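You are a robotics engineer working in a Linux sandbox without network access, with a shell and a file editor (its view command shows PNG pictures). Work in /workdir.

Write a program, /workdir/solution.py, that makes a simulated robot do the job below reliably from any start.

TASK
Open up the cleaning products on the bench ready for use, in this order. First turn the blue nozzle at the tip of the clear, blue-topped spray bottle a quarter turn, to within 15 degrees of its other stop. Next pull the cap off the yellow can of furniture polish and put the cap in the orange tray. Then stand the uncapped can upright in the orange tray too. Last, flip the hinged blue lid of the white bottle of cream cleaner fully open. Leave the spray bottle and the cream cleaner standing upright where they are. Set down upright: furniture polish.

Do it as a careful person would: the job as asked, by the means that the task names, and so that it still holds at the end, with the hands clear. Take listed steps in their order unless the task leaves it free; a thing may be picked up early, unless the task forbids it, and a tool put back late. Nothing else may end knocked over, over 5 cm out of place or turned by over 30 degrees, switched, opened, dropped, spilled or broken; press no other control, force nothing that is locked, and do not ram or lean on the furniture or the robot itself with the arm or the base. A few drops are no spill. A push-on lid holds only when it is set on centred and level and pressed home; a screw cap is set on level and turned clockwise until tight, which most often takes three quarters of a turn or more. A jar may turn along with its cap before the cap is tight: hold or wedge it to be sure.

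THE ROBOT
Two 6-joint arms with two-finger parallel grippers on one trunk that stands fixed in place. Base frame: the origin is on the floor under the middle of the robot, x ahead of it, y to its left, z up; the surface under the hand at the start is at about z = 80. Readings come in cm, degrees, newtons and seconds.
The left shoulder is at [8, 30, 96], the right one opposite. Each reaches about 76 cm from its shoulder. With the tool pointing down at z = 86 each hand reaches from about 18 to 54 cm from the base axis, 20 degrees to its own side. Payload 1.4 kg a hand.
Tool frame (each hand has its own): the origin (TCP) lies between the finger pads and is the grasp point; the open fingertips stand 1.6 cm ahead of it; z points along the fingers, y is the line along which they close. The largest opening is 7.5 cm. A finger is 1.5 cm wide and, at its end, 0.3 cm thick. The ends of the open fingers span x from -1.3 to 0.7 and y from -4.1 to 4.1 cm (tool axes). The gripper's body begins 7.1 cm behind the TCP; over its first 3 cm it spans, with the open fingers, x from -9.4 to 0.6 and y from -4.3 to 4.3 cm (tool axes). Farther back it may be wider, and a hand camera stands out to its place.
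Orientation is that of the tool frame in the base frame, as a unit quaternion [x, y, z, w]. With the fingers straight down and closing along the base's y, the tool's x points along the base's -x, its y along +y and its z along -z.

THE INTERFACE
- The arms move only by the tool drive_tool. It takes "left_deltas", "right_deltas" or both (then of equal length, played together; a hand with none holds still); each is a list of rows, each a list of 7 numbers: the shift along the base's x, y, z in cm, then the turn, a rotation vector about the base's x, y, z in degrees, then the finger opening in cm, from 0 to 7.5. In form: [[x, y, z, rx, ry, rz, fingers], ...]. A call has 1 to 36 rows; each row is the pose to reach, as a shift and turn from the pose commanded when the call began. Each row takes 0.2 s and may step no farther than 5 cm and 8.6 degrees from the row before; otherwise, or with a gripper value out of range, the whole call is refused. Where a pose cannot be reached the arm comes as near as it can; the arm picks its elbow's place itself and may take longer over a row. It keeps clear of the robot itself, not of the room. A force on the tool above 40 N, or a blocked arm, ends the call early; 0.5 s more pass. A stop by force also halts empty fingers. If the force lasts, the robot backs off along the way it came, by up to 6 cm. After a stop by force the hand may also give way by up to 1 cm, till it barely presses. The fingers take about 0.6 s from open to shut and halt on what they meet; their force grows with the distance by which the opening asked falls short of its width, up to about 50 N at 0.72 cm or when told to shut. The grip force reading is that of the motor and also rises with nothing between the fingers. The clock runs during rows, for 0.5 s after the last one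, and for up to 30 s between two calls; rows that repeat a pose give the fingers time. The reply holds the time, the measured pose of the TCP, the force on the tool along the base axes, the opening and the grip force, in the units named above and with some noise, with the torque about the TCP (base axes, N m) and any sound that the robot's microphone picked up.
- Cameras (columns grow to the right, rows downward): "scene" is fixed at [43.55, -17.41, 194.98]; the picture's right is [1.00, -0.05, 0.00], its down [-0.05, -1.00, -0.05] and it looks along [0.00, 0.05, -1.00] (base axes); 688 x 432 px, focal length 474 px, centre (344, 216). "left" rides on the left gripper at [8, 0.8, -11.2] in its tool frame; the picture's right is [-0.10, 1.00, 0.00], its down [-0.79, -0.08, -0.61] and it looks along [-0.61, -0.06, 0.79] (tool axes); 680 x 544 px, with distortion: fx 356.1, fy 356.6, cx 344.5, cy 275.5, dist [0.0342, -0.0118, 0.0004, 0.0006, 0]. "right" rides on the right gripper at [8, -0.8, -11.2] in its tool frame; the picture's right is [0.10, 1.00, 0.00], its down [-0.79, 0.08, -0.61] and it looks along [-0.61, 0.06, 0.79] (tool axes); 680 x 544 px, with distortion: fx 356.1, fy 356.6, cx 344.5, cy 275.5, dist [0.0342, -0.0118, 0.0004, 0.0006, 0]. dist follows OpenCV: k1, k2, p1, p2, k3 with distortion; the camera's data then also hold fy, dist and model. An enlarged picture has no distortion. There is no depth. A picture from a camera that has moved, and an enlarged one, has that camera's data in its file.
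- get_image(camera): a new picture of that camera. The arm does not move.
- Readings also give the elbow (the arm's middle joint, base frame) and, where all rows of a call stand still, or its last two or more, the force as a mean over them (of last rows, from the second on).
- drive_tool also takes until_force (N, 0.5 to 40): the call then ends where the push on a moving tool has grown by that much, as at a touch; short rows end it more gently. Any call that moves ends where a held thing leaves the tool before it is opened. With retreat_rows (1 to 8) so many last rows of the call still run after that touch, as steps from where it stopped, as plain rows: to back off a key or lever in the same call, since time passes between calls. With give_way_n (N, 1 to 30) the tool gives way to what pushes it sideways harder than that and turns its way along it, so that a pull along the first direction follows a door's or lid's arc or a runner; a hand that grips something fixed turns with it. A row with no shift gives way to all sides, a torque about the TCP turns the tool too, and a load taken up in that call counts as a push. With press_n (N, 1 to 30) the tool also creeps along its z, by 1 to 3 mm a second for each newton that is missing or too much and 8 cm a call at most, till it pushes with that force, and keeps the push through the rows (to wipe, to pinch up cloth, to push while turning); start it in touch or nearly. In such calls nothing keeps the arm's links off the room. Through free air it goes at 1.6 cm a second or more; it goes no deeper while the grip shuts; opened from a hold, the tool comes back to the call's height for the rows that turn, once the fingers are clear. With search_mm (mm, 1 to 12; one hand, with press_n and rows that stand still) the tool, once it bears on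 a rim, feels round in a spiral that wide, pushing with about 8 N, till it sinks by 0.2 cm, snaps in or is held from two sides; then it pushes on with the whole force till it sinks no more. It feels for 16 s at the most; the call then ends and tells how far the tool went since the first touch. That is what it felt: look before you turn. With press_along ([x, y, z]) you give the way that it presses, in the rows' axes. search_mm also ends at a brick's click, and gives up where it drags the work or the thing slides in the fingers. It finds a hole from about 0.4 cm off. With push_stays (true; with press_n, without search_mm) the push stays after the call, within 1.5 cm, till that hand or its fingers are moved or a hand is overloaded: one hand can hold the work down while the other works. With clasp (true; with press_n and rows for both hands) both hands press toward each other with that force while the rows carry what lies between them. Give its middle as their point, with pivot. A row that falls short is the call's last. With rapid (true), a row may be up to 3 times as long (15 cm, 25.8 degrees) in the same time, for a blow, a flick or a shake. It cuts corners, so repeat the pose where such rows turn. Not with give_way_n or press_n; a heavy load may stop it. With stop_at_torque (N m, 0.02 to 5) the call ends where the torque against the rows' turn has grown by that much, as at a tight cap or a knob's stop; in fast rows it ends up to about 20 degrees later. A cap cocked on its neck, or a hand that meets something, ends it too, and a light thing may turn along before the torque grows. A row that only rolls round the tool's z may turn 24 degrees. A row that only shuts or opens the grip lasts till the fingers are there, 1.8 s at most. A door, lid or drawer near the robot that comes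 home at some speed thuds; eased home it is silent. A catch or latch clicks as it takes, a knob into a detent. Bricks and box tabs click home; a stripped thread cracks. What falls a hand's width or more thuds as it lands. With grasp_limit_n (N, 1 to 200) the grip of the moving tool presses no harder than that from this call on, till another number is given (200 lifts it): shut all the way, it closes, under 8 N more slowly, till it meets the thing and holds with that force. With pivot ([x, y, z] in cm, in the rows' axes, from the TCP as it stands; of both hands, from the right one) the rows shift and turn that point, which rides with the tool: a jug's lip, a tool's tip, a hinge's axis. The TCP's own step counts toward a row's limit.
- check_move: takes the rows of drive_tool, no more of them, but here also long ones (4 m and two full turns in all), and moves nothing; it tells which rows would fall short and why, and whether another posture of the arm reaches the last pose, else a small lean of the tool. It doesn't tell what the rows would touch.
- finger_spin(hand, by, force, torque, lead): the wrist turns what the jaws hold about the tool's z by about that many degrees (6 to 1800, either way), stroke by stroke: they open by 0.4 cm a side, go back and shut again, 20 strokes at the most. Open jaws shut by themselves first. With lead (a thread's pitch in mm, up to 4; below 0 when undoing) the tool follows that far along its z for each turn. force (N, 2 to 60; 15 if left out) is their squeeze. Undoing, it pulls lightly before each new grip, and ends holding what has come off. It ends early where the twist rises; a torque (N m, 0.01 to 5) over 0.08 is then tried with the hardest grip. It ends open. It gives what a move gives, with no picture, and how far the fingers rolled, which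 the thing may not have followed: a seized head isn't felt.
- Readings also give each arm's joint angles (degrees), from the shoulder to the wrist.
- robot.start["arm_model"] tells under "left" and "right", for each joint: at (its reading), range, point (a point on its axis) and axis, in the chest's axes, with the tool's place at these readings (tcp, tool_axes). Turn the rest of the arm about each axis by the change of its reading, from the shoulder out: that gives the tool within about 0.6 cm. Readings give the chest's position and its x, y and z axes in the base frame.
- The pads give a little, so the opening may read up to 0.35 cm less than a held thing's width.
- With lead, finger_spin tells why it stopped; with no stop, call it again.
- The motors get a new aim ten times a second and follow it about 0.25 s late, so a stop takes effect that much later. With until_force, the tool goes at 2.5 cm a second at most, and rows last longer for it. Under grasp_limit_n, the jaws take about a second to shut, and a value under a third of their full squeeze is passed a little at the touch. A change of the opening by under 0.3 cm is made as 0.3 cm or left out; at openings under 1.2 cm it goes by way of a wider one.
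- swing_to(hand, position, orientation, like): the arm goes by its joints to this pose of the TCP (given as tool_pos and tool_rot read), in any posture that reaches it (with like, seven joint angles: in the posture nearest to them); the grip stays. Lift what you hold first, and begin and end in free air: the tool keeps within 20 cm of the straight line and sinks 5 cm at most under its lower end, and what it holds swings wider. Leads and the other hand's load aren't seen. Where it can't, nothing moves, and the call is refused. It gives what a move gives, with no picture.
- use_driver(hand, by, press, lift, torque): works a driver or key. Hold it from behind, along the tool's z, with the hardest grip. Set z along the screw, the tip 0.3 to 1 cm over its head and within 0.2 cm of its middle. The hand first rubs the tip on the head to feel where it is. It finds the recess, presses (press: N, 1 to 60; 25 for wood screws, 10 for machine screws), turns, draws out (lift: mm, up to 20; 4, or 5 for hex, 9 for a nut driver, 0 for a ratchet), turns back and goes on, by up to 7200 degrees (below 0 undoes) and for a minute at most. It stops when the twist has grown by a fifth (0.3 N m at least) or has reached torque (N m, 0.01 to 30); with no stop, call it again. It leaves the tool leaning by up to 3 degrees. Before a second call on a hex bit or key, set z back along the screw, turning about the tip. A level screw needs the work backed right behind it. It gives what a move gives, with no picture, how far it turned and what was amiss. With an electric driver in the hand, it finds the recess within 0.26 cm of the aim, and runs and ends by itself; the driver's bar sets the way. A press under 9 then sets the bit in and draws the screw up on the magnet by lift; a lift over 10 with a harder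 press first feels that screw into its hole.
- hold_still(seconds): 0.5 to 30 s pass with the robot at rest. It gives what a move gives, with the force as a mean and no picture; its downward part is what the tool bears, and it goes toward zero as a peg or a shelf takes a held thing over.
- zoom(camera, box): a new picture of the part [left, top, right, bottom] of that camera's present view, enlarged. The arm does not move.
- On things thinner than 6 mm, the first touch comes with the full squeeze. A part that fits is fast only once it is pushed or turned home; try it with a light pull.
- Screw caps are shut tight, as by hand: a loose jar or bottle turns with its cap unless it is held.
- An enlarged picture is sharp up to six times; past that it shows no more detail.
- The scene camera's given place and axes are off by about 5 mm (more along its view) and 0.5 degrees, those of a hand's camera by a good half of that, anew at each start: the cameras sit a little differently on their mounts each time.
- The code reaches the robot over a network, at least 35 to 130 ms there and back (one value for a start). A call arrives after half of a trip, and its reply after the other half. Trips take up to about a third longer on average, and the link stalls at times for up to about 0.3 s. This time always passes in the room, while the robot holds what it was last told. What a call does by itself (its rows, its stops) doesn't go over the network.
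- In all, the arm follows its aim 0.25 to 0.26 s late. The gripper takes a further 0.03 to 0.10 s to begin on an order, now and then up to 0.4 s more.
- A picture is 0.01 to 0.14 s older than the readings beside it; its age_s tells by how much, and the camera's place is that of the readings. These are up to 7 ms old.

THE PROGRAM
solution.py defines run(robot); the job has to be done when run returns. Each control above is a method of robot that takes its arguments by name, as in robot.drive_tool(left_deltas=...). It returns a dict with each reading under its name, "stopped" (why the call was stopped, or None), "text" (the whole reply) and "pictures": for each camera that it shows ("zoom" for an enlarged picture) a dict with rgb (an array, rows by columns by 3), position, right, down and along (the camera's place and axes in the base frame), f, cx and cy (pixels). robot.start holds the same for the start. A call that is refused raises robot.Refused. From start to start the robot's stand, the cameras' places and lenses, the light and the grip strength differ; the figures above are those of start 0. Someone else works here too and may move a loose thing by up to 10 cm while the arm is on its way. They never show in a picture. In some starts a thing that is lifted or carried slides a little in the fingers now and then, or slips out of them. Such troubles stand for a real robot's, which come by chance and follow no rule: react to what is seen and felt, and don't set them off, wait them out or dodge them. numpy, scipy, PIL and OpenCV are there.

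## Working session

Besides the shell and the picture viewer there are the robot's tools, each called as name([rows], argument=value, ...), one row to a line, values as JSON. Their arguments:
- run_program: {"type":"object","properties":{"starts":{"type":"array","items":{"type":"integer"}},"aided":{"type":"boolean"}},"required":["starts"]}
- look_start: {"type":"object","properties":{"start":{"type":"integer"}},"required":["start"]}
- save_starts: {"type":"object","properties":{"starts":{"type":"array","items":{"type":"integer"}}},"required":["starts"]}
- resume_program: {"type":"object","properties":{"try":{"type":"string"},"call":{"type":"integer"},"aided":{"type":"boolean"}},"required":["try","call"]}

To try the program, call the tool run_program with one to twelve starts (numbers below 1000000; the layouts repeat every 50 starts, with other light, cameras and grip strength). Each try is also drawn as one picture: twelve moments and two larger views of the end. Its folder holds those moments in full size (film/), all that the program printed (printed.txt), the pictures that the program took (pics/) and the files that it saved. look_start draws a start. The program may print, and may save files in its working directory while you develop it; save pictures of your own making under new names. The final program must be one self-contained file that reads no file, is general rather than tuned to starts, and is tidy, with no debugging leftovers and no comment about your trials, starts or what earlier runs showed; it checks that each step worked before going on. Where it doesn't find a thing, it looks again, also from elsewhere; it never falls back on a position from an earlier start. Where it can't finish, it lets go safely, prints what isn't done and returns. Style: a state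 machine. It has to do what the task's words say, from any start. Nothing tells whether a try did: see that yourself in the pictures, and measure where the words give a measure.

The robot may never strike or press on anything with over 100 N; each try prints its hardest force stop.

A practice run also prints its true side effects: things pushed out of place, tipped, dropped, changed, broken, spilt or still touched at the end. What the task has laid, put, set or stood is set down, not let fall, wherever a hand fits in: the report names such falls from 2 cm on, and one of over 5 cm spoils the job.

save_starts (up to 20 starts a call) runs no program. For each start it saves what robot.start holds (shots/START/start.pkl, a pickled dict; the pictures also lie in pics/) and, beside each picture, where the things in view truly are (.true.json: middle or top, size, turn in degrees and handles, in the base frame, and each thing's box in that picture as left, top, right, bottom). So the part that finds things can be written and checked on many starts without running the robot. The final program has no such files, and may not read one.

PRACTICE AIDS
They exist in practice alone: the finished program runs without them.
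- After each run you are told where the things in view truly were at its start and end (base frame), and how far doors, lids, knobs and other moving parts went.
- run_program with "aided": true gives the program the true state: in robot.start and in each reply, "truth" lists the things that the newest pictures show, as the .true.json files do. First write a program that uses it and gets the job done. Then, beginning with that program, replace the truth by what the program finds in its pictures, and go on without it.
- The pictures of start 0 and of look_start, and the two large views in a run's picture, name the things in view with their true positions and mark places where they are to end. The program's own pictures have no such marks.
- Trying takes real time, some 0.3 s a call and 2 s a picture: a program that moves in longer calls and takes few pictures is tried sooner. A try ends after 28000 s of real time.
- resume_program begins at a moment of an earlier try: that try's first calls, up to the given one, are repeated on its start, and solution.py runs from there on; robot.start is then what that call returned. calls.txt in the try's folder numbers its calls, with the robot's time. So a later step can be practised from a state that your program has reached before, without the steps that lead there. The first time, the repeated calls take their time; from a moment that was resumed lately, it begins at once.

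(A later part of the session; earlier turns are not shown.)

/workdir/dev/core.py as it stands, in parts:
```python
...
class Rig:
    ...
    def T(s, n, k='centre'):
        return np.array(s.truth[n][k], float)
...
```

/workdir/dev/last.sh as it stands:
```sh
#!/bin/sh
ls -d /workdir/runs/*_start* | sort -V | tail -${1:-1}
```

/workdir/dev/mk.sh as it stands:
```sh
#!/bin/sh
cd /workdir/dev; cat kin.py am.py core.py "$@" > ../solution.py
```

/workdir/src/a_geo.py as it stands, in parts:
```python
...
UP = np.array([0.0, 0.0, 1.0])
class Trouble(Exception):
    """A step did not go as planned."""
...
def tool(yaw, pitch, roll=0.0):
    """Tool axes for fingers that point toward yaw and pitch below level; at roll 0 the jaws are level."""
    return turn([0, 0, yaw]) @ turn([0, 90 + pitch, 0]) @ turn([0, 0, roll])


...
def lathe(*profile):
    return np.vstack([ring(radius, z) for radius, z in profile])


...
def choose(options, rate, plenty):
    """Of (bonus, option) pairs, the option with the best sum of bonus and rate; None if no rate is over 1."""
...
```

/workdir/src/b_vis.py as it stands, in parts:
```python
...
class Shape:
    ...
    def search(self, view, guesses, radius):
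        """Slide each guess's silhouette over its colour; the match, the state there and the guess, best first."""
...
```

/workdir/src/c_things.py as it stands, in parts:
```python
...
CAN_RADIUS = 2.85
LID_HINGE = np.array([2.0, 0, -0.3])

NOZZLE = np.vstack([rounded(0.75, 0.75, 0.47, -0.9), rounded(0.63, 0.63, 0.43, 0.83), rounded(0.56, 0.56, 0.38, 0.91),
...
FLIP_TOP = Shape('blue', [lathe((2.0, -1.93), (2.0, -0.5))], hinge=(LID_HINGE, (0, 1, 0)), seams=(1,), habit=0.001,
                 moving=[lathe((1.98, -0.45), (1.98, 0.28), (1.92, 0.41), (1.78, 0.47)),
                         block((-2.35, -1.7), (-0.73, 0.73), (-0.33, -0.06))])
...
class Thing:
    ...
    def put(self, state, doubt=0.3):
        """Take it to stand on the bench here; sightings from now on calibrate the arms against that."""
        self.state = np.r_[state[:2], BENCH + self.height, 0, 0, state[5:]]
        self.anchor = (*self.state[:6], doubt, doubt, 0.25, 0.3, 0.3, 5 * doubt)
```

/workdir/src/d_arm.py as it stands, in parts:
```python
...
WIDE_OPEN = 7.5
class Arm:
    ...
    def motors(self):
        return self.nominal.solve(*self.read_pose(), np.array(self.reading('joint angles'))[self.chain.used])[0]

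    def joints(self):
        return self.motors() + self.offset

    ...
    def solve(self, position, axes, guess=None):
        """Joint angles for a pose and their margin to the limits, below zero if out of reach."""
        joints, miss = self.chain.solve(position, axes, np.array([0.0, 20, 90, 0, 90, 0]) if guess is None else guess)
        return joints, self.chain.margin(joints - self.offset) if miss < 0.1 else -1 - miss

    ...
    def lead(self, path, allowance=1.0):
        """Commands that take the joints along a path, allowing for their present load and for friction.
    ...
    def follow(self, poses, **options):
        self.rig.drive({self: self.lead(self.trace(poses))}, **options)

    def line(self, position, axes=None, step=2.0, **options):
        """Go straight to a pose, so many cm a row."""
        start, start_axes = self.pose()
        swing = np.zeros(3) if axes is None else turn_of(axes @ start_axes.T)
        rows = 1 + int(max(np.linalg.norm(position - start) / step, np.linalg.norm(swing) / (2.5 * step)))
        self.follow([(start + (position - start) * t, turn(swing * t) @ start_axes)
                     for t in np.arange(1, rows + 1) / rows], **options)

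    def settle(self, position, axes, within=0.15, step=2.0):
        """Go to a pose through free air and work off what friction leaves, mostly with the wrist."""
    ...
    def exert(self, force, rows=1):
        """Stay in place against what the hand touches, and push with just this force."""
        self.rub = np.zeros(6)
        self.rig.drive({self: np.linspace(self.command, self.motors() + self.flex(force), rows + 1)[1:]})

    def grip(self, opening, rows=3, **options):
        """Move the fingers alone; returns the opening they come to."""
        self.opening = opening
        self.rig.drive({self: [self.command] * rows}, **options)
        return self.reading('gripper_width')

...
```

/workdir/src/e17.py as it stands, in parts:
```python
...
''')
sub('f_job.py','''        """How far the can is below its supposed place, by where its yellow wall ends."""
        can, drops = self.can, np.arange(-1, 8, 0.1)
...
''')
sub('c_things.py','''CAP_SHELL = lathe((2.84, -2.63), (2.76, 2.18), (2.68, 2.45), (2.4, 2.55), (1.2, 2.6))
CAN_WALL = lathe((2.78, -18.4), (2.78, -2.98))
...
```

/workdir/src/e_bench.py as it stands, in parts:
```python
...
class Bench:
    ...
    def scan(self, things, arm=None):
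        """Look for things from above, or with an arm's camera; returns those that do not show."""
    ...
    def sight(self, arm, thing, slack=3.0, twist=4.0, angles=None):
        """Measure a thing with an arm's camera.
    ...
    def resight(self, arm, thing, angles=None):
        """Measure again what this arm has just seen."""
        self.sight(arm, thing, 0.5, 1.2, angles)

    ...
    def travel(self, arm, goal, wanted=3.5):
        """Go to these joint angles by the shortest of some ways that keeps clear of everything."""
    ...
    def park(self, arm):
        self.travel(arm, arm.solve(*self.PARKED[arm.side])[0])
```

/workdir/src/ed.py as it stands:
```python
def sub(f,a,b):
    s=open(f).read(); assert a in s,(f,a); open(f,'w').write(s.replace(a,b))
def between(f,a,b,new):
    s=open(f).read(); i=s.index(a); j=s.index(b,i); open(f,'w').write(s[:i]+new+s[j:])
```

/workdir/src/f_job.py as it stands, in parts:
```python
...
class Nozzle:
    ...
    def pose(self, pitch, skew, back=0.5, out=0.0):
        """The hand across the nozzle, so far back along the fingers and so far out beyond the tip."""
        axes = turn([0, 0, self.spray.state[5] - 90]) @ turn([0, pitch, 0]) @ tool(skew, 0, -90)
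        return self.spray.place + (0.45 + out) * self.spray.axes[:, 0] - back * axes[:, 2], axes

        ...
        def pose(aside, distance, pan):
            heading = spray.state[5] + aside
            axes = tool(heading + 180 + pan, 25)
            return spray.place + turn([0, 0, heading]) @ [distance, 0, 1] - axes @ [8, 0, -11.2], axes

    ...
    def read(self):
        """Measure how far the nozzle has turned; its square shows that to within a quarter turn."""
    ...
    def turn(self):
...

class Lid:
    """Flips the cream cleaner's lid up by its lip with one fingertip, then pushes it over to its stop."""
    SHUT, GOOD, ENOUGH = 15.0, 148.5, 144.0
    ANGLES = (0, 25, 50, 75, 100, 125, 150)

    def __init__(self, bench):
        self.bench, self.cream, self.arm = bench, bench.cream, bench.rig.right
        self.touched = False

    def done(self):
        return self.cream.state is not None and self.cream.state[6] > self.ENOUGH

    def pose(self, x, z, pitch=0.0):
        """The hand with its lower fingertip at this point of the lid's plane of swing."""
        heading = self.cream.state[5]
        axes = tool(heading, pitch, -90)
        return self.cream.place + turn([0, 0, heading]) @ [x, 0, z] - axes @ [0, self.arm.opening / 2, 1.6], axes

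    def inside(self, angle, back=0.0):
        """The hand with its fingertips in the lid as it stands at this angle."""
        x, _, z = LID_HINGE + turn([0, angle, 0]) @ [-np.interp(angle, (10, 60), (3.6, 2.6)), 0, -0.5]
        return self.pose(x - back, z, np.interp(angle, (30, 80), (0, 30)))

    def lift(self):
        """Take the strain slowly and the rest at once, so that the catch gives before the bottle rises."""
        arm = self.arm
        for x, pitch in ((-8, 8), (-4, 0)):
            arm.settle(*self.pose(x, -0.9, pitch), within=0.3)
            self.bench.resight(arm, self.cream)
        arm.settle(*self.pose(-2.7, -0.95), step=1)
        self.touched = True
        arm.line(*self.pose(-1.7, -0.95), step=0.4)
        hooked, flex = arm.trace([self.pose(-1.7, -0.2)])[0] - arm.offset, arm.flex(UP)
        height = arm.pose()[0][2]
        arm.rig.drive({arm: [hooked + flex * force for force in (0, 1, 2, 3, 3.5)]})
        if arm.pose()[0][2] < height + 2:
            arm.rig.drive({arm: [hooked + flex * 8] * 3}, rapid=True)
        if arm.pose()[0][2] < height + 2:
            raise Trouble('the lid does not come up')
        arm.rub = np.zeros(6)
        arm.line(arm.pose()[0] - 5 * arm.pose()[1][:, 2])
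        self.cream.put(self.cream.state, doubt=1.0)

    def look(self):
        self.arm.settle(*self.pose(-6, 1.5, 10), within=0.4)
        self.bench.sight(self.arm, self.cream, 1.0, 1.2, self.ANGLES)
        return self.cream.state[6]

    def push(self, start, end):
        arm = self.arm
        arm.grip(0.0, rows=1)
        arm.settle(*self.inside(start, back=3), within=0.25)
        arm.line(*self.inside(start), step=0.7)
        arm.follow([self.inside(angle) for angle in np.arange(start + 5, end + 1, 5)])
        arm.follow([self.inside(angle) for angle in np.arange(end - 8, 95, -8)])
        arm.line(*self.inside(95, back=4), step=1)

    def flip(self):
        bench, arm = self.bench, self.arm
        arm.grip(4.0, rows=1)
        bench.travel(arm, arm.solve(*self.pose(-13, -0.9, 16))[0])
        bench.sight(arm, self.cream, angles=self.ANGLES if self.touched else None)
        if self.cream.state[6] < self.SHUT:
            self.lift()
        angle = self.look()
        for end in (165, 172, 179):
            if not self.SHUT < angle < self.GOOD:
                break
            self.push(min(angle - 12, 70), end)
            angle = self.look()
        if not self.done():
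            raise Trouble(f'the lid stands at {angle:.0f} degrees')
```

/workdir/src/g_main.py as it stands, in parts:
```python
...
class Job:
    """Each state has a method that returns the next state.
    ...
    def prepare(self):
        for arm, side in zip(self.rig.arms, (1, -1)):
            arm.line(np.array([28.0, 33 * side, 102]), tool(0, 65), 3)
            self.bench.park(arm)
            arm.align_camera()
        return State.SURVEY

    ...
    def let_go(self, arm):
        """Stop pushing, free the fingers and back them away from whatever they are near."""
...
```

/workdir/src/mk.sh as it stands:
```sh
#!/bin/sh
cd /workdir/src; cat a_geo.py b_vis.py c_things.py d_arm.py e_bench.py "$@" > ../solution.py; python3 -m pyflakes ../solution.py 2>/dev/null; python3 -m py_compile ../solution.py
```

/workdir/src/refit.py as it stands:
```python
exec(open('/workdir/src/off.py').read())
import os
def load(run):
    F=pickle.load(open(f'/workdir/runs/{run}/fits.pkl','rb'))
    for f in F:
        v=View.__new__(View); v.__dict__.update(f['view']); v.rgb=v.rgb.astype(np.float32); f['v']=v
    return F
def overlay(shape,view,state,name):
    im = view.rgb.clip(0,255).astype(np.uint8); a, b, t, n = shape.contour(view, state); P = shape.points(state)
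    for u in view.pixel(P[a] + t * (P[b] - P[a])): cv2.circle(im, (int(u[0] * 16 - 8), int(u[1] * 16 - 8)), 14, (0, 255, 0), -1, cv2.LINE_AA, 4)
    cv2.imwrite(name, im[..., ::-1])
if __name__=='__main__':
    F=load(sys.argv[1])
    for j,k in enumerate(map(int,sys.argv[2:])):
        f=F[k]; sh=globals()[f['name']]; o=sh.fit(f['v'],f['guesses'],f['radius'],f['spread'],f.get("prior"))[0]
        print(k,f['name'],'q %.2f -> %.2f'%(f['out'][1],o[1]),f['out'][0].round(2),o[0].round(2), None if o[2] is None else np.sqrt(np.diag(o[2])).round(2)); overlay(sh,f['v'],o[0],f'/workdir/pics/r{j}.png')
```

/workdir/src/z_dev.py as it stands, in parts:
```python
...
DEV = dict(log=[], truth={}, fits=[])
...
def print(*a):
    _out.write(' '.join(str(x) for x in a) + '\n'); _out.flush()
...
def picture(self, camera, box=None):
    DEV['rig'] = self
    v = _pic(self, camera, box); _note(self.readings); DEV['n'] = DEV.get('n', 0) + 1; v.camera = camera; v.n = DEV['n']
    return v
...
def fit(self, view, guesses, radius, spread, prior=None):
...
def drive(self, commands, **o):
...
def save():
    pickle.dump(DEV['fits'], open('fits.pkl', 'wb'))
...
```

View /workdir/pics/s.png

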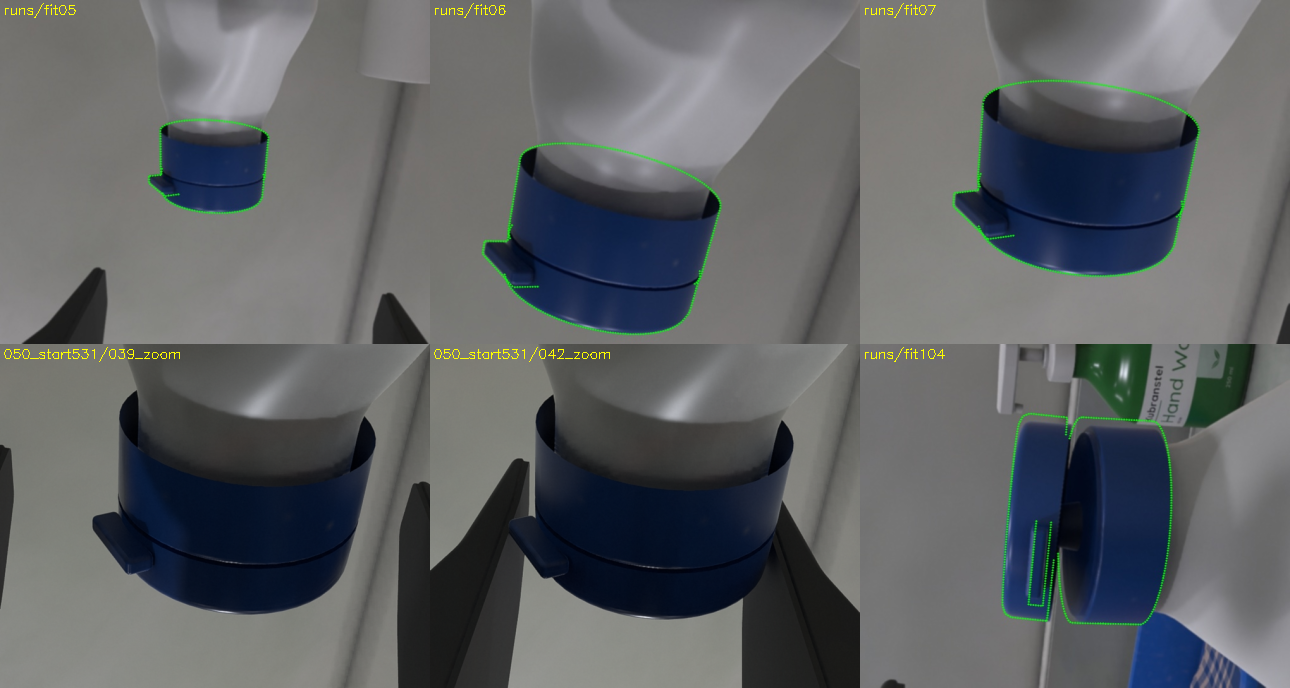

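```bash
cd /workdir/src; cp f_job.py f_job_flick.py; cat > e19.py <<'E'
from ed import *
s=open('f_job.py').read(); s=s[:s.index('class Lid:')]+'''class Lid:
    """Prises the cream cleaner's lid out of its catch, then pushes it over to its stop with the fingertips."""
    AJAR, GOOD, ENOUGH = 16.0, 148.5, 144.0
    ANGLES = (0, 12, 25, 50, 75, 100, 125, 150)

    def __init__(self, bench):
        self.bench, self.cream, self.arm = bench, bench.cream, bench.rig.right
        self.angles = None      # those worth trying, once the lid has been touched

    def done(self):
        return self.cream.state is not None and self.cream.state[6] > self.ENOUGH

    def across(self, skew, pitch, back=0.0, angle=0.0):
        """The hand slantwise across lip and hinge, or so far back from there, with the lid at this angle."""
        frame, swing = turn([0, 0, self.cream.state[5]]), turn([0, angle, 0])
        axes = frame @ swing @ tool(-skew, pitch)
        return self.cream.place + frame @ (LID_HINGE + swing @ (LID_GRIP - LID_HINGE)) - back * axes[:, 2], axes

    def facing(self, x, z, pitch):
        """The hand with its shut fingertips at this point of the lid's plane of swing."""
        axes = tool(self.cream.state[5], pitch, -90)
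        return self.cream.place + turn([0, 0, self.cream.state[5]]) @ [x, 0, z] - 1.6 * axes[:, 2], axes

    def inside(self, angle, back=0.0):
        """The hand with its fingertips in the lid as it stands at this angle."""
        x, _, z = LID_HINGE + turn([0, angle, 0]) @ [-np.interp(angle, (10, 60), (3.6, 2.6)), 0, -0.5]
        return self.facing(x - back, z, np.interp(angle, (30, 80), (0, 30)))

    def plan(self):
        """The hand's skew and pitch for prising, and how far it can take the lid."""
        obstacles = self.bench.obstacles(self.arm, but=[self.cream])

        def rate(option):
            skew, pitch, end = option
            poses = [self.across(0.7 * skew, pitch, 11)]
            poses += [self.across(skew, pitch, back, angle) for back, angle in ((5, 0), (0, 0), (0, end), (5, end))]
            return self.bench.rate(self.arm, poses, obstacles, WIDE_OPEN)

        options = [(abs(skew) / 5 + end / 8, (skew, pitch, end))
                   for skew, pitch, end in itertools.product((55, 50, 45, 40, -50, -45, -40), (6, 12, 0), (32, 24))]
        choice = choose(options, rate, 4)
        if choice is None:
            raise Trouble('there is no room to grip the lid')
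        return choice

    def prise(self):
        """Roll the lid about its hinge in a grip; a pull on the lip alone would lift the bottle."""
        bench, arm, cream = self.bench, self.arm, self.cream
        skew, pitch, end = self.plan()
        arm.grip(WIDE_OPEN, rows=1)
        bench.travel(arm, arm.solve(*self.across(0.7 * skew, pitch, 11))[0])
        bench.sight(arm, cream, angles=self.angles)
        skew, pitch, end = self.plan()
        for share, back in ((0.85, 8), (1, 5)):
            arm.settle(*self.across(share * skew, pitch, back), within=0.3)
            bench.resight(arm, cream, self.angles)
        start = max(cream.state[6], 0)
        if start > self.AJAR:
            return
        arm.settle(*self.across(skew, pitch, 0, start), step=1)
        self.angles = self.ANGLES
        if not 3.6 < arm.grip(0, grasp_limit_n=25) < 4.9:
            raise Trouble('the fingers missed the lid')
        arm.follow([self.across(skew, pitch, 0, angle) for angle in np.linspace(start, end, 17)[1:]])
        arm.grip(WIDE_OPEN, rows=5)
        arm.line(*self.across(skew, pitch, 5, end), step=1)
        cream.put(np.r_[cream.state[:6], end], doubt=0.6)

    def look(self):
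        """Measure the lid's angle from in front."""
        self.arm.settle(*self.facing(-6, 3.5, 10), within=0.4)
        self.bench.sight(self.arm, self.cream, 1.0, 1.2, self.ANGLES)
        return self.cream.state[6]

    def push(self, start, end):
        arm = self.arm
        arm.settle(*self.inside(start, back=3), within=0.25)
        self.bench.resight(arm, self.cream, [self.cream.state[6]])
        arm.settle(*self.inside(start, back=1.5), step=0.7)
        arm.line(*self.inside(start), step=0.5)
        arm.follow([self.inside(angle) for angle in np.arange(start + 5, end + 1, 5)])
        arm.follow([self.inside(angle) for angle in np.arange(end - 8, 95, -8)])
        arm.line(*self.inside(95, back=4), step=1)

    def flip(self):
        bench, arm = self.bench, self.arm
        if self.cream.state[6] < self.AJAR:
            self.prise()
        bench.travel(arm, arm.solve(*self.facing(-13, 1, 16))[0])
        arm.grip(0.0)
        bench.sight(arm, self.cream, angles=self.ANGLES)
        angle = self.look()
        for end in (165, 172, 179):
            if not self.AJAR < angle < self.GOOD:
                break
            self.push(min(0.8 * angle, 70), end)
            angle = self.look()
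        if not self.done():
            raise Trouble(f'the lid stands at {angle:.0f} degrees')
'''
open('f_job.py','w').write(s)
sub('c_things.py','''LID_HINGE = np.array([2.0, 0, -0.3])
''','''LID_HINGE, LID_GRIP = np.array([[2.0, 0, -0.3], [-0.2, 0, 0.1]])
''')
sub('c_things.py','''                 moving=[lathe((1.98, -0.45)''','''                 covers=[lathe((1.75, -1.95), (1.8, -4))], enough=0.55,
                 moving=[lathe((1.98, -0.45)''')
E
python3 e19.py; cat > t32.py <<'E'
import os; os.environ['OPENBLAS_NUM_THREADS']='1'
exec(open('/workdir/src/refit.py').read().split("if __name__")[0])
for run in sys.argv[1:]:
    for k,f in enumerate(load(run)):
        if f['name']=='FLIP_TOP' and (f['prior'] is not None or k<6):
            o=FLIP_TOP.fit(f['v'],f['guesses'],f['radius'],f['spread'],f['prior'])[0]
            print(run,k,f['v'].camera,'q %.2f -> %.2f'%(f['out'][1],o[1]),(o[0]-f['out'][0]).round(2),np.sqrt(np.diag(o[2]))[:3].round(2))
E
python3 t32.py 050_start531 050_start649 044_start1101
```

```text
Traceback (most recent call last):
  File "/workdir/src/t32.py", line 4, in <module>
    for k,f in enumerate(load(run)):
                         ~~~~^^^^^
  File "<string>", line 4, in load
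FileNotFoundError: [Errno 2] No such file or directory: '/workdir/runs/050_start531/fits.pkl'
```

```bash
cd /workdir/src; cat > z_lid5.py <<'E'

# dev only: lid experiments
import os, re
SEED = int(re.search(r'start(\d+)', os.getcwd())[1])
def TT():
    DEV['rig'].picture('scene'); T = DEV['truth']
    c, l = T['cream cleaner'], T['cream cleaner flip lid']
    return np.array([*c['centre'], c['yaw']]), c['tilt'], np.array(l['handles'][0]), l['now']
def shut(L):
    arm = L.arm; arm.grip(0.0, rows=1)
    def go(poses):
        path = [arm.joints()]
        for p in poses: path.append(np.clip(arm.solve(*p, path[-1])[0], arm.chain.low + 4, arm.chain.high - 4))
        arm.rig.drive({arm: arm.lead(path[1:])})
    def outside(angle, off=0.9, r=3.3):
        x, _, z = LID_HINGE + turn([0, angle, 0]) @ [-r, 0, off]
        return L.facing(x, z, np.interp(angle, (60, 140), (20, 42)))
    a = TT()[3]
    arm.line(*L.facing(-4, 7, 20))
    for _ in range(2):
        go([L.facing(x, z, p) for x, z, p in ((0, 6, 25), (4, 5, 30), (6.8, 3, 38), (6.8, 1.5, 42))] if a > 60 else [outside(70)])
        go([L.facing(6.2, 0.4, 42)] * (a > 60) + [outside(t) for t in np.arange(min(a + 8, 150), 5, -8)])
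        a = TT()[3]
        if a < 30: break
    arm.line(*L.facing(-0.7, 0.6, 20), step=0.5)
    q, flex = arm.motors(), arm.flex(-UP)
    for f in (3, 5.5, 9, 12):
        try: arm.rig.drive({arm: [q + flex * f] * 2}, rapid=True)
        except Trouble: pass
        if abs(TT()[3]) < 0.6: break
    arm.exert(np.zeros(3), 2); arm.line(arm.pose()[0] + [0, 0, 2]); arm.line(arm.pose()[0] + [-10, 0, 1])
    return TT()[3]
TRIALS = [(None, 0.1), (40, 0.1), (None, -0.4), (None, 0.55), (40, -0.3), (-45, 0.1)]
def experiment(robot):
    j = Job(robot); DEV['rig'] = j.rig; j.prepare(); j.bench.scan(j.bench.things)
    L, b, arm = j.lid, j.bench, j.rig.right
    plan = L.plan
    for skew, z in TRIALS:
        LID_GRIP[2] = z; L.angles = None; L.cream.state[6] = 0; L.cream.put(L.cream.state, 1.0)
        L.plan = plan if skew is None else lambda: (skew, 8, 24)
        c0 = TT()[0]; note = ''; n1 = t1 = w = None; chosen = L.plan()
        try:
            L.prise(); c1, t1, _, n1 = TT(); L.cream.state[6] = max(L.cream.state[6], 17)
            if n1 > 10: L.flip()
        except Trouble as t: note = str(t)[:70]; j.let_go(arm)
        c2, t2, _, n2 = TT()
        print('X', chosen, z, 'prised', n1, t1, 'end', n2, 'shift', (c2 - c0).round(1), t2, note)
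        if t2 > 5: return
        if n2 > 1:
            b.travel(arm, arm.solve(*L.facing(-8, 6, 16))[0])
            left = shut(L)
            if left > 1: print('X not shut', left); return
def run(robot):
    try: experiment(robot)
    except Exception:
        import traceback; print(traceback.format_exc())
    save()
E
./mk.sh f_job.py g_main.py z_dev.py z_lid5.py
```

```text
(no output)
```

run_program(starts=[531,649], aided=true)

```text
start 531: the program ran to its end; ended at 107 s after 83 calls; force stops 0; side effects: none; picture: runs/051_start531/film.png
truly, at the start (base frame, cm): blue nozzle middle [65.0, 0.4, 106.4], turned to 0.0 degrees (shut 0.0, open 90.0); furniture polish can middle [52.0, 11.0, 89.7], turned -90.0 degrees; tray top [58.0, 30.0, 80.4], turned 0.0 degrees; cream cleaner flip lid middle [62.0, -29.0, 101.0], turned to -0.0 degrees (shut 0.0, open 150.0); plastic tray middle [58.0, 30.0, 82.6], turned 0.0 degrees; cream cleaner middle [62.0, -29.0, 90.3], turned -90.0 degrees; lid middle [52.0, 11.0, 99.0], turned -90.0 degrees; checked cloth middle [63.4, 31.0, 80.7], its own corners [[69.6, 37.7, 80.9], [69.2, 38.0, 81.0], [69.4, 36.2, 81.3], [68.9, 36.1, 81.3]], 26% lying open; blue-topped spray bottle middle [65.0, -5.0, 90.7], turned -90.0 degrees; top drawer middle [69.0, 47.0, 68.6], slid to 0.0 (shut 0.0, open 47.5); spray head middle [65.0, -4.8, 94.1], turned -90.0 degrees; blue trigger middle [65.0, 0.5, 102.8], turned to -0.0 degrees (shut 0.0, open 30.0)
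truly, at the end (base frame, cm): blue nozzle middle [65.0, 0.4, 106.4], turned to 0.0 degrees (shut 0.0, open 90.0); furniture polish can middle [52.0, 11.0, 89.7], turned -90.0 degrees; tray top [58.0, 30.0, 80.4], turned 0.0 degrees; cream cleaner flip lid middle [65.7, -29.4, 101.4], turned to 150.0 degrees (shut 0.0, open 150.0); cream cleaner middle [61.8, -28.8, 90.3], turned -98.0 degrees; spray head middle [65.0, -4.8, 94.1], turned -90.0 degrees; blue-topped spray bottle middle [65.0, -5.0, 90.7], turned -90.0 degrees; blue trigger middle [65.0, 0.5, 102.8], turned to -0.0 degrees (shut 0.0, open 30.0); lid middle [52.0, 11.0, 99.0], turned -90.0 degrees; plastic tray middle [58.0, 30.0, 82.6], turned 0.0 degrees
truly, parts that move: blue nozzle turns from 0 (shut) to 90 (open) degrees: 0 at the start, 0 to 0 on the way, 0 at the end; cream cleaner flip lid turns from 0 (shut) to 150 (open) degrees: -0 at the start, -0 to 150 on the way, 150 at the end; top drawer slides from 0 (shut) to 475 (open) mm: 0 at the start, 0 to 0 on the way, 0 at the end; blue trigger turns from 0 (shut) to 30 (open) degrees: -0 at the start, -0 to -0 on the way, -0 at the end; kitchen cleaner trigger turns from 0 (shut) to 20 (open) degrees: -0 at the start, -0 to -0 on the way, -0 at the end

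start 649: the program ran to its end; ended at 111 s after 80 calls; force stops 0; side effects: none; picture: runs/051_start649/film.png
truly, at the start (base frame, cm): blue nozzle middle [55.0, 0.4, 106.4], turned to 0.0 degrees (shut 0.0, open 90.0); furniture polish can middle [42.0, 11.0, 89.7], turned -90.0 degrees; tray top [48.0, 30.0, 80.4], turned 0.0 degrees; cream cleaner flip lid middle [52.0, -29.0, 101.0], turned to -0.0 degrees (shut 0.0, open 150.0); plastic tray middle [48.0, 30.0, 82.6], turned 0.0 degrees; checked cloth middle [53.4, 31.0, 80.7], its own corners [[59.6, 37.7, 80.9], [59.2, 38.0, 81.0], [59.4, 36.2, 81.3], [58.9, 36.1, 81.3]], 26% lying open; cream cleaner middle [52.0, -29.0, 90.3], turned -90.0 degrees; lid middle [42.0, 11.0, 99.0], turned -90.0 degrees; blue-topped spray bottle middle [55.0, -5.0, 90.7], turned -90.0 degrees; blue trigger middle [55.0, 0.5, 102.8], turned to -0.0 degrees (shut 0.0, open 30.0); spray head middle [55.0, -4.8, 94.1], turned -90.0 degrees; measuring jug middle [82.5, 25.0, 87.2], turned 110.0 degrees
truly, at the end (base frame, cm): blue nozzle middle [55.0, 0.4, 106.4], turned to 0.0 degrees (shut 0.0, open 90.0); furniture polish can middle [42.0, 11.0, 89.7], turned -90.0 degrees; tray top [48.0, 30.0, 80.4], turned 0.0 degrees; cream cleaner flip lid middle [55.6, -28.7, 101.4], turned to 147.2 degrees (shut 0.0, open 150.0); cream cleaner middle [51.7, -29.2, 90.3], turned -84.0 degrees; spray head middle [55.0, -4.8, 94.1], turned -90.0 degrees; blue-topped spray bottle middle [55.0, -5.0, 90.7], turned -90.0 degrees; blue trigger middle [55.0, 0.5, 102.8], turned to -0.0 degrees (shut 0.0, open 30.0); plastic tray middle [48.0, 30.0, 82.6], turned 0.0 degrees; lid middle [42.0, 11.0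, 99.0], turned -90.0 degrees; checked cloth middle [53.4, 31.0, 80.7], its own corners [[59.6, 37.7, 80.9], [59.2, 38.0, 81.0], [59.4, 36.2, 81.3], [58.9, 36.1, 81.3]], 26% lying open
truly, parts that move: blue nozzle turns from 0 (shut) to 90 (open) degrees: 0 at the start, 0 to 0 on the way, 0 at the end; cream cleaner flip lid turns from 0 (shut) to 150 (open) degrees: -0 at the start, -0 to 150 on the way, 147.2 at the end; blue trigger turns from 0 (shut) to 30 (open) degrees: -0 at the start, -0 to -0 on the way, -0 at the end
```

```bash
cd /workdir; for d in $(dev/last.sh 2); do echo $d; grep "^X\|Error\|Trouble\|Refused" $d/out.txt | cut -c1-200; done; grep "FLIP_TOP right\|look" $d/out.txt | head -12 | cut -c1-150
```

```text
/workdir/runs/051_start531
X (50, 0, 32) 0.1 prised 27.7 0 end 150.0 shift [-0.2  0.2  0.  -6. ] 0 
X not shut 150.0
/workdir/runs/051_start649
X (55, 12, 24) 0.1 prised 24.5 0 end 150.0 shift [-0.3 -0.2  0.   6. ] 0 
X not shut 147.2
  fit5 FLIP_TOP right q 0.90 [ 52.76 -29.1  100.46  -0.91  -1.54  -1.34  -0.  ] d [ 0.83  0.85 -0.54 -0.91 -1.54 -0.65 -0.  ]
  fit6 FLIP_TOP right q 0.84 [ 50.99 -29.4  101.76  -0.11   0.43  -0.68   0.  ] d [-1.2   0.33  0.86 -0.11  0.43  0.    0.  ]
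  fit7 FLIP_TOP right q 0.88 [ 52.04 -29.69 101.05  -0.28   0.3   -0.76   0.  ] d [-0.04  0.17  0.06 -0.28  0.3  -0.08  0.  ]
  fit8 FLIP_TOP right q 0.68 [ 52.04 -30.   100.73  -1.22   1.65   2.67  24.89] d [-0.07 -0.22 -0.27 -1.22  1.65  3.36 -7.11]
  fit9 FLIP_TOP right q 0.65 [ 52.19 -30.   101.    -0.36   0.22   0.91  25.  ] d [ 0.14 -0.13  0.08 -0.36  0.22  1.6   0.11]
  look 25.0
  fit10 FLIP_TOP right q 0.70 [ 52.3  -29.9  100.85  -0.38   0.65   0.93  25.  ] d [ 0.15  0.05 -0.14 -0.38  0.65  1.62  0.01]
  fit11 FLIP_TOP right q 0.70 [ 52.02 -29.69 100.99  -0.07   1.06   4.99 149.38] d [ -0.16   0.22   0.09  -0.07   1.06   5.68 124.38]
  look 149.4
```

```bash
cd /workdir/src; python3 - <<'E'
from ed import *
sub('z_lid5.py',"if n1 > 10: L.flip()","if n1 > 10 and k == len(TRIALS) - 1: L.flip()")
sub('z_lid5.py',"for skew, z in TRIALS:","for k, (skew, z) in enumerate(TRIALS):")
sub('z_lid5.py',"'prised', n1, t1,","'prised', n1, t1, (c1 - c0).round(1),")
sub('z_lid5.py',"c0 = TT()[0];","c1 = c0 = TT()[0];")
sub('z_lid5.py',"        if n2 > 1:","        if 140 > n2 > 1:")
sub('z_lid5.py',"(-45, 0.1)]","(-45, 0.1), (None, 0.1)]")
sub('z_lid5.py',"L.cream.put(L.cream.state, 1.0)","b.park(arm); b.scan([L.cream])")
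E
./mk.sh f_job.py g_main.py z_dev.py z_lid5.py; cd ..; d=runs/051_start649; python3 dev/sheet.py pics/s.png 4 320 $d/fit0[5-9].jpg $d/fit1[01].jpg runs/051_start531/fit11.jpg
```

```text
(no output)
```

View /workdir/pics/s.png

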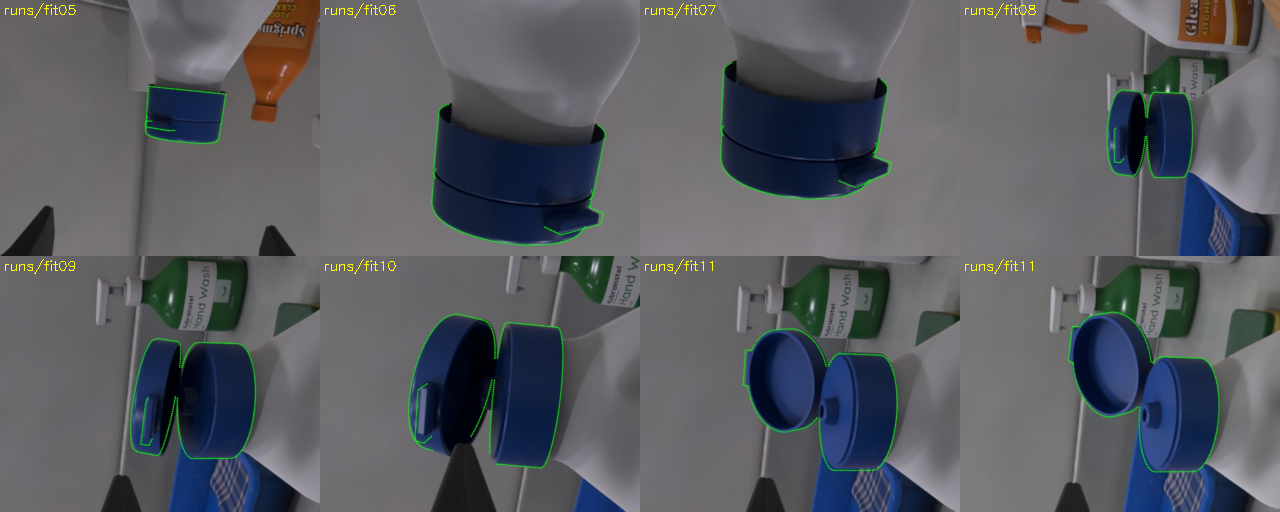

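run_program(starts=[531,649], aided=true)

```text
start 531: the program ran to its end; ended at 391 s after 288 calls; force stops 0; side effects: none; picture: runs/052_start531/film.png
truly, at the start (base frame, cm): blue nozzle middle [65.0, 0.4, 106.4], turned to 0.0 degrees (shut 0.0, open 90.0); furniture polish can middle [52.0, 11.0, 89.7], turned -90.0 degrees; tray top [58.0, 30.0, 80.4], turned 0.0 degrees; cream cleaner flip lid middle [62.0, -29.0, 101.0], turned to -0.0 degrees (shut 0.0, open 150.0); plastic tray middle [58.0, 30.0, 82.6], turned 0.0 degrees; cream cleaner middle [62.0, -29.0, 90.3], turned -90.0 degrees; lid middle [52.0, 11.0, 99.0], turned -90.0 degrees; checked cloth middle [63.4, 31.0, 80.7], its own corners [[69.6, 37.7, 80.9], [69.2, 38.0, 81.0], [69.4, 36.2, 81.3], [68.9, 36.1, 81.3]], 26% lying open; blue-topped spray bottle middle [65.0, -5.0, 90.7], turned -90.0 degrees; top drawer middle [69.0, 47.0, 68.6], slid to 0.0 (shut 0.0, open 47.5); spray head middle [65.0, -4.8, 94.1], turned -90.0 degrees; blue trigger middle [65.0, 0.5, 102.8], turned to -0.0 degrees (shut 0.0, open 30.0)
truly, at the end (base frame, cm): blue nozzle middle [65.0, 0.4, 106.4], turned to 0.0 degrees (shut 0.0, open 90.0); furniture polish can middle [52.0, 11.0, 89.7], turned -90.0 degrees; tray top [58.0, 30.0, 80.4], turned 0.0 degrees; cream cleaner flip lid middle [65.6, -27.7, 101.4], turned to 150.0 degrees (shut 0.0, open 150.0); cream cleaner middle [61.9, -29.0, 90.3], turned -71.0 degrees; spray head middle [65.0, -4.8, 94.1], turned -90.0 degrees; blue-topped spray bottle middle [65.0, -5.0, 90.7], turned -90.0 degrees; blue trigger middle [65.0, 0.5, 102.8], turned to -0.0 degrees (shut 0.0, open 30.0); nail brush middle [90.0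, -34.0, 81.7], turned -20.0 degrees; lid middle [52.0, 11.0, 99.0], turned -90.0 degrees; sponge middle [89.0, -21.0, 81.6]; plastic tray middle [58.0, 30.0, 82.6], turned 0.0 degrees
truly, parts that move: blue nozzle turns from 0 (shut) to 90 (open) degrees: 0 at the start, 0 to 0 on the way, 0 at the end; cream cleaner flip lid turns from 0 (shut) to 150 (open) degrees: -0 at the start, -0 to 150 on the way, 150 at the end; top drawer slides from 0 (shut) to 475 (open) mm: 0 at the start, 0 to 0 on the way, 0 at the end; blue trigger turns from 0 (shut) to 30 (open) degrees: -0 at the start, -0 to -0 on the way, -0 at the end; kitchen cleaner trigger turns from 0 (shut) to 20 (open) degrees: -0 at the start, -0 to -0 on the way, -0 at the end

start 649: the program ran to its end; ended at 423 s after 303 calls; force stops 0; side effects: none; picture: runs/052_start649/film.png
truly, at the start (base frame, cm): blue nozzle middle [55.0, 0.4, 106.4], turned to 0.0 degrees (shut 0.0, open 90.0); furniture polish can middle [42.0, 11.0, 89.7], turned -90.0 degrees; tray top [48.0, 30.0, 80.4], turned 0.0 degrees; cream cleaner flip lid middle [52.0, -29.0, 101.0], turned to -0.0 degrees (shut 0.0, open 150.0); plastic tray middle [48.0, 30.0, 82.6], turned 0.0 degrees; checked cloth middle [53.4, 31.0, 80.7], its own corners [[59.6, 37.7, 80.9], [59.2, 38.0, 81.0], [59.4, 36.2, 81.3], [58.9, 36.1, 81.3]], 26% lying open; cream cleaner middle [52.0, -29.0, 90.3], turned -90.0 degrees; lid middle [42.0, 11.0, 99.0], turned -90.0 degrees; blue-topped spray bottle middle [55.0, -5.0, 90.7], turned -90.0 degrees; blue trigger middle [55.0, 0.5, 102.8], turned to -0.0 degrees (shut 0.0, open 30.0); spray head middle [55.0, -4.8, 94.1], turned -90.0 degrees; measuring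 jug middle [82.5, 25.0, 87.2], turned 110.0 degrees
truly, at the end (base frame, cm): blue nozzle middle [55.0, 0.4, 106.4], turned to 0.0 degrees (shut 0.0, open 90.0); furniture polish can middle [42.0, 11.0, 89.7], turned -90.0 degrees; tray top [48.0, 30.0, 80.4], turned 0.0 degrees; cream cleaner flip lid middle [51.6, -29.0, 101.0], turned to -0.0 degrees (shut 0.0, open 150.0); cream cleaner middle [51.6, -29.0, 90.3], turned -78.0 degrees; spray head middle [55.0, -4.8, 94.1], turned -90.0 degrees; blue-topped spray bottle middle [55.0, -5.0, 90.7], turned -90.0 degrees; blue trigger middle [55.0, 0.5, 102.8], turned to -0.0 degrees (shut 0.0, open 30.0); plastic tray middle [48.0, 30.0, 82.6], turned 0.0 degrees; lid middle [42.0, 11.0, 99.0], turned -90.0 degrees; checked cloth middle [53.4, 31.0, 80.7], its own corners [[59.6, 37.7, 80.9], [59.2, 38.0, 81.0], [59.4, 36.2, 81.3], [58.9, 36.1, 81.3]], 26% lying open
truly, parts that move: blue nozzle turns from 0 (shut) to 90 (open) degrees: 0 at the start, 0 to 0 on the way, 0 at the end; cream cleaner flip lid turns from 0 (shut) to 150 (open) degrees: -0 at the start, -0 to 31.1 on the way, -0 at the end; blue trigger turns from 0 (shut) to 30 (open) degrees: -0 at the start, -0 to -0 on the way, -0 at the end
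```

```bash
cd /workdir; for d in $(dev/last.sh 2); do echo $d; grep "^X\|Error\|Trouble\|Refused" $d/out.txt | cut -c1-200; done
```

```text
/workdir/runs/052_start531
X (50, 0, 32) 0.1 prised 25.4 0 [0. 0. 0. 2.] end 25.4 shift [0. 0. 0. 2.] 0 
X (40, 8, 24) 0.1 prised 15.9 0 [-0.1  0.   0.   3. ] end 15.9 shift [-0.1  0.   0.   3. ] 0 
X (55, 0, 32) -0.4 prised 22.0 0 [0.1 0.  0.  7. ] end 22.0 shift [0.1 0.  0.  7. ] 0 
X (55, 6, 32) 0.55 prised 32.6 0 [0. 0. 0. 0.] end 32.6 shift [0. 0. 0. 0.] 0 
X (40, 8, 24) -0.3 prised 17.6 0 [-0.1  0.1  0.   3. ] end 17.6 shift [-0.1  0.1  0.   3. ] 0 
X (-45, 8, 24) 0.1 prised None None [0. 0. 0. 0.] end -0.0 shift [ 0.  -0.1  0.   2. ] 0 the right arm does not reach that far
X (55, 6, 32) 0.1 prised 25.1 0 [0. 0. 0. 2.] end 150.0 shift [0. 0. 0. 2.] 0 
/workdir/runs/052_start649
X (-50, 6, 32) 0.1 prised 24.0 0 [-0.3  0.   0.   5. ] end 24.0 shift [-0.3  0.   0.   5. ] 0 
X (40, 8, 24) 0.1 prised 23.1 0 [0. 0. 0. 0.] end 23.1 shift [0. 0. 0. 0.] 0 
X (55, 6, 32) -0.4 prised 28.4 0 [0. 0. 0. 3.] end 28.4 shift [0. 0. 0. 3.] 0 
X (55, 6, 32) 0.55 prised 31.1 0 [0. 0. 0. 0.] end 31.1 shift [0. 0. 0. 0.] 0 
X (40, 8, 24) -0.3 prised 15.6 0 [0.1 0.  0.  2. ] end 15.6 shift [0.1 0.  0.  2. ] 0 
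X (-45, 8, 24) 0.1 prised 18.7 0 [-0.2  0.   0.   2. ] end 18.7 shift [-0.2  0.   0.   2. ] 0 
X (55, 6, 32) 0.1 prised 29.7 0 [0. 0. 0. 0.] end 29.7 shift [0. 0. 0. 0.] 0 the cream cleaner is not where it was
```

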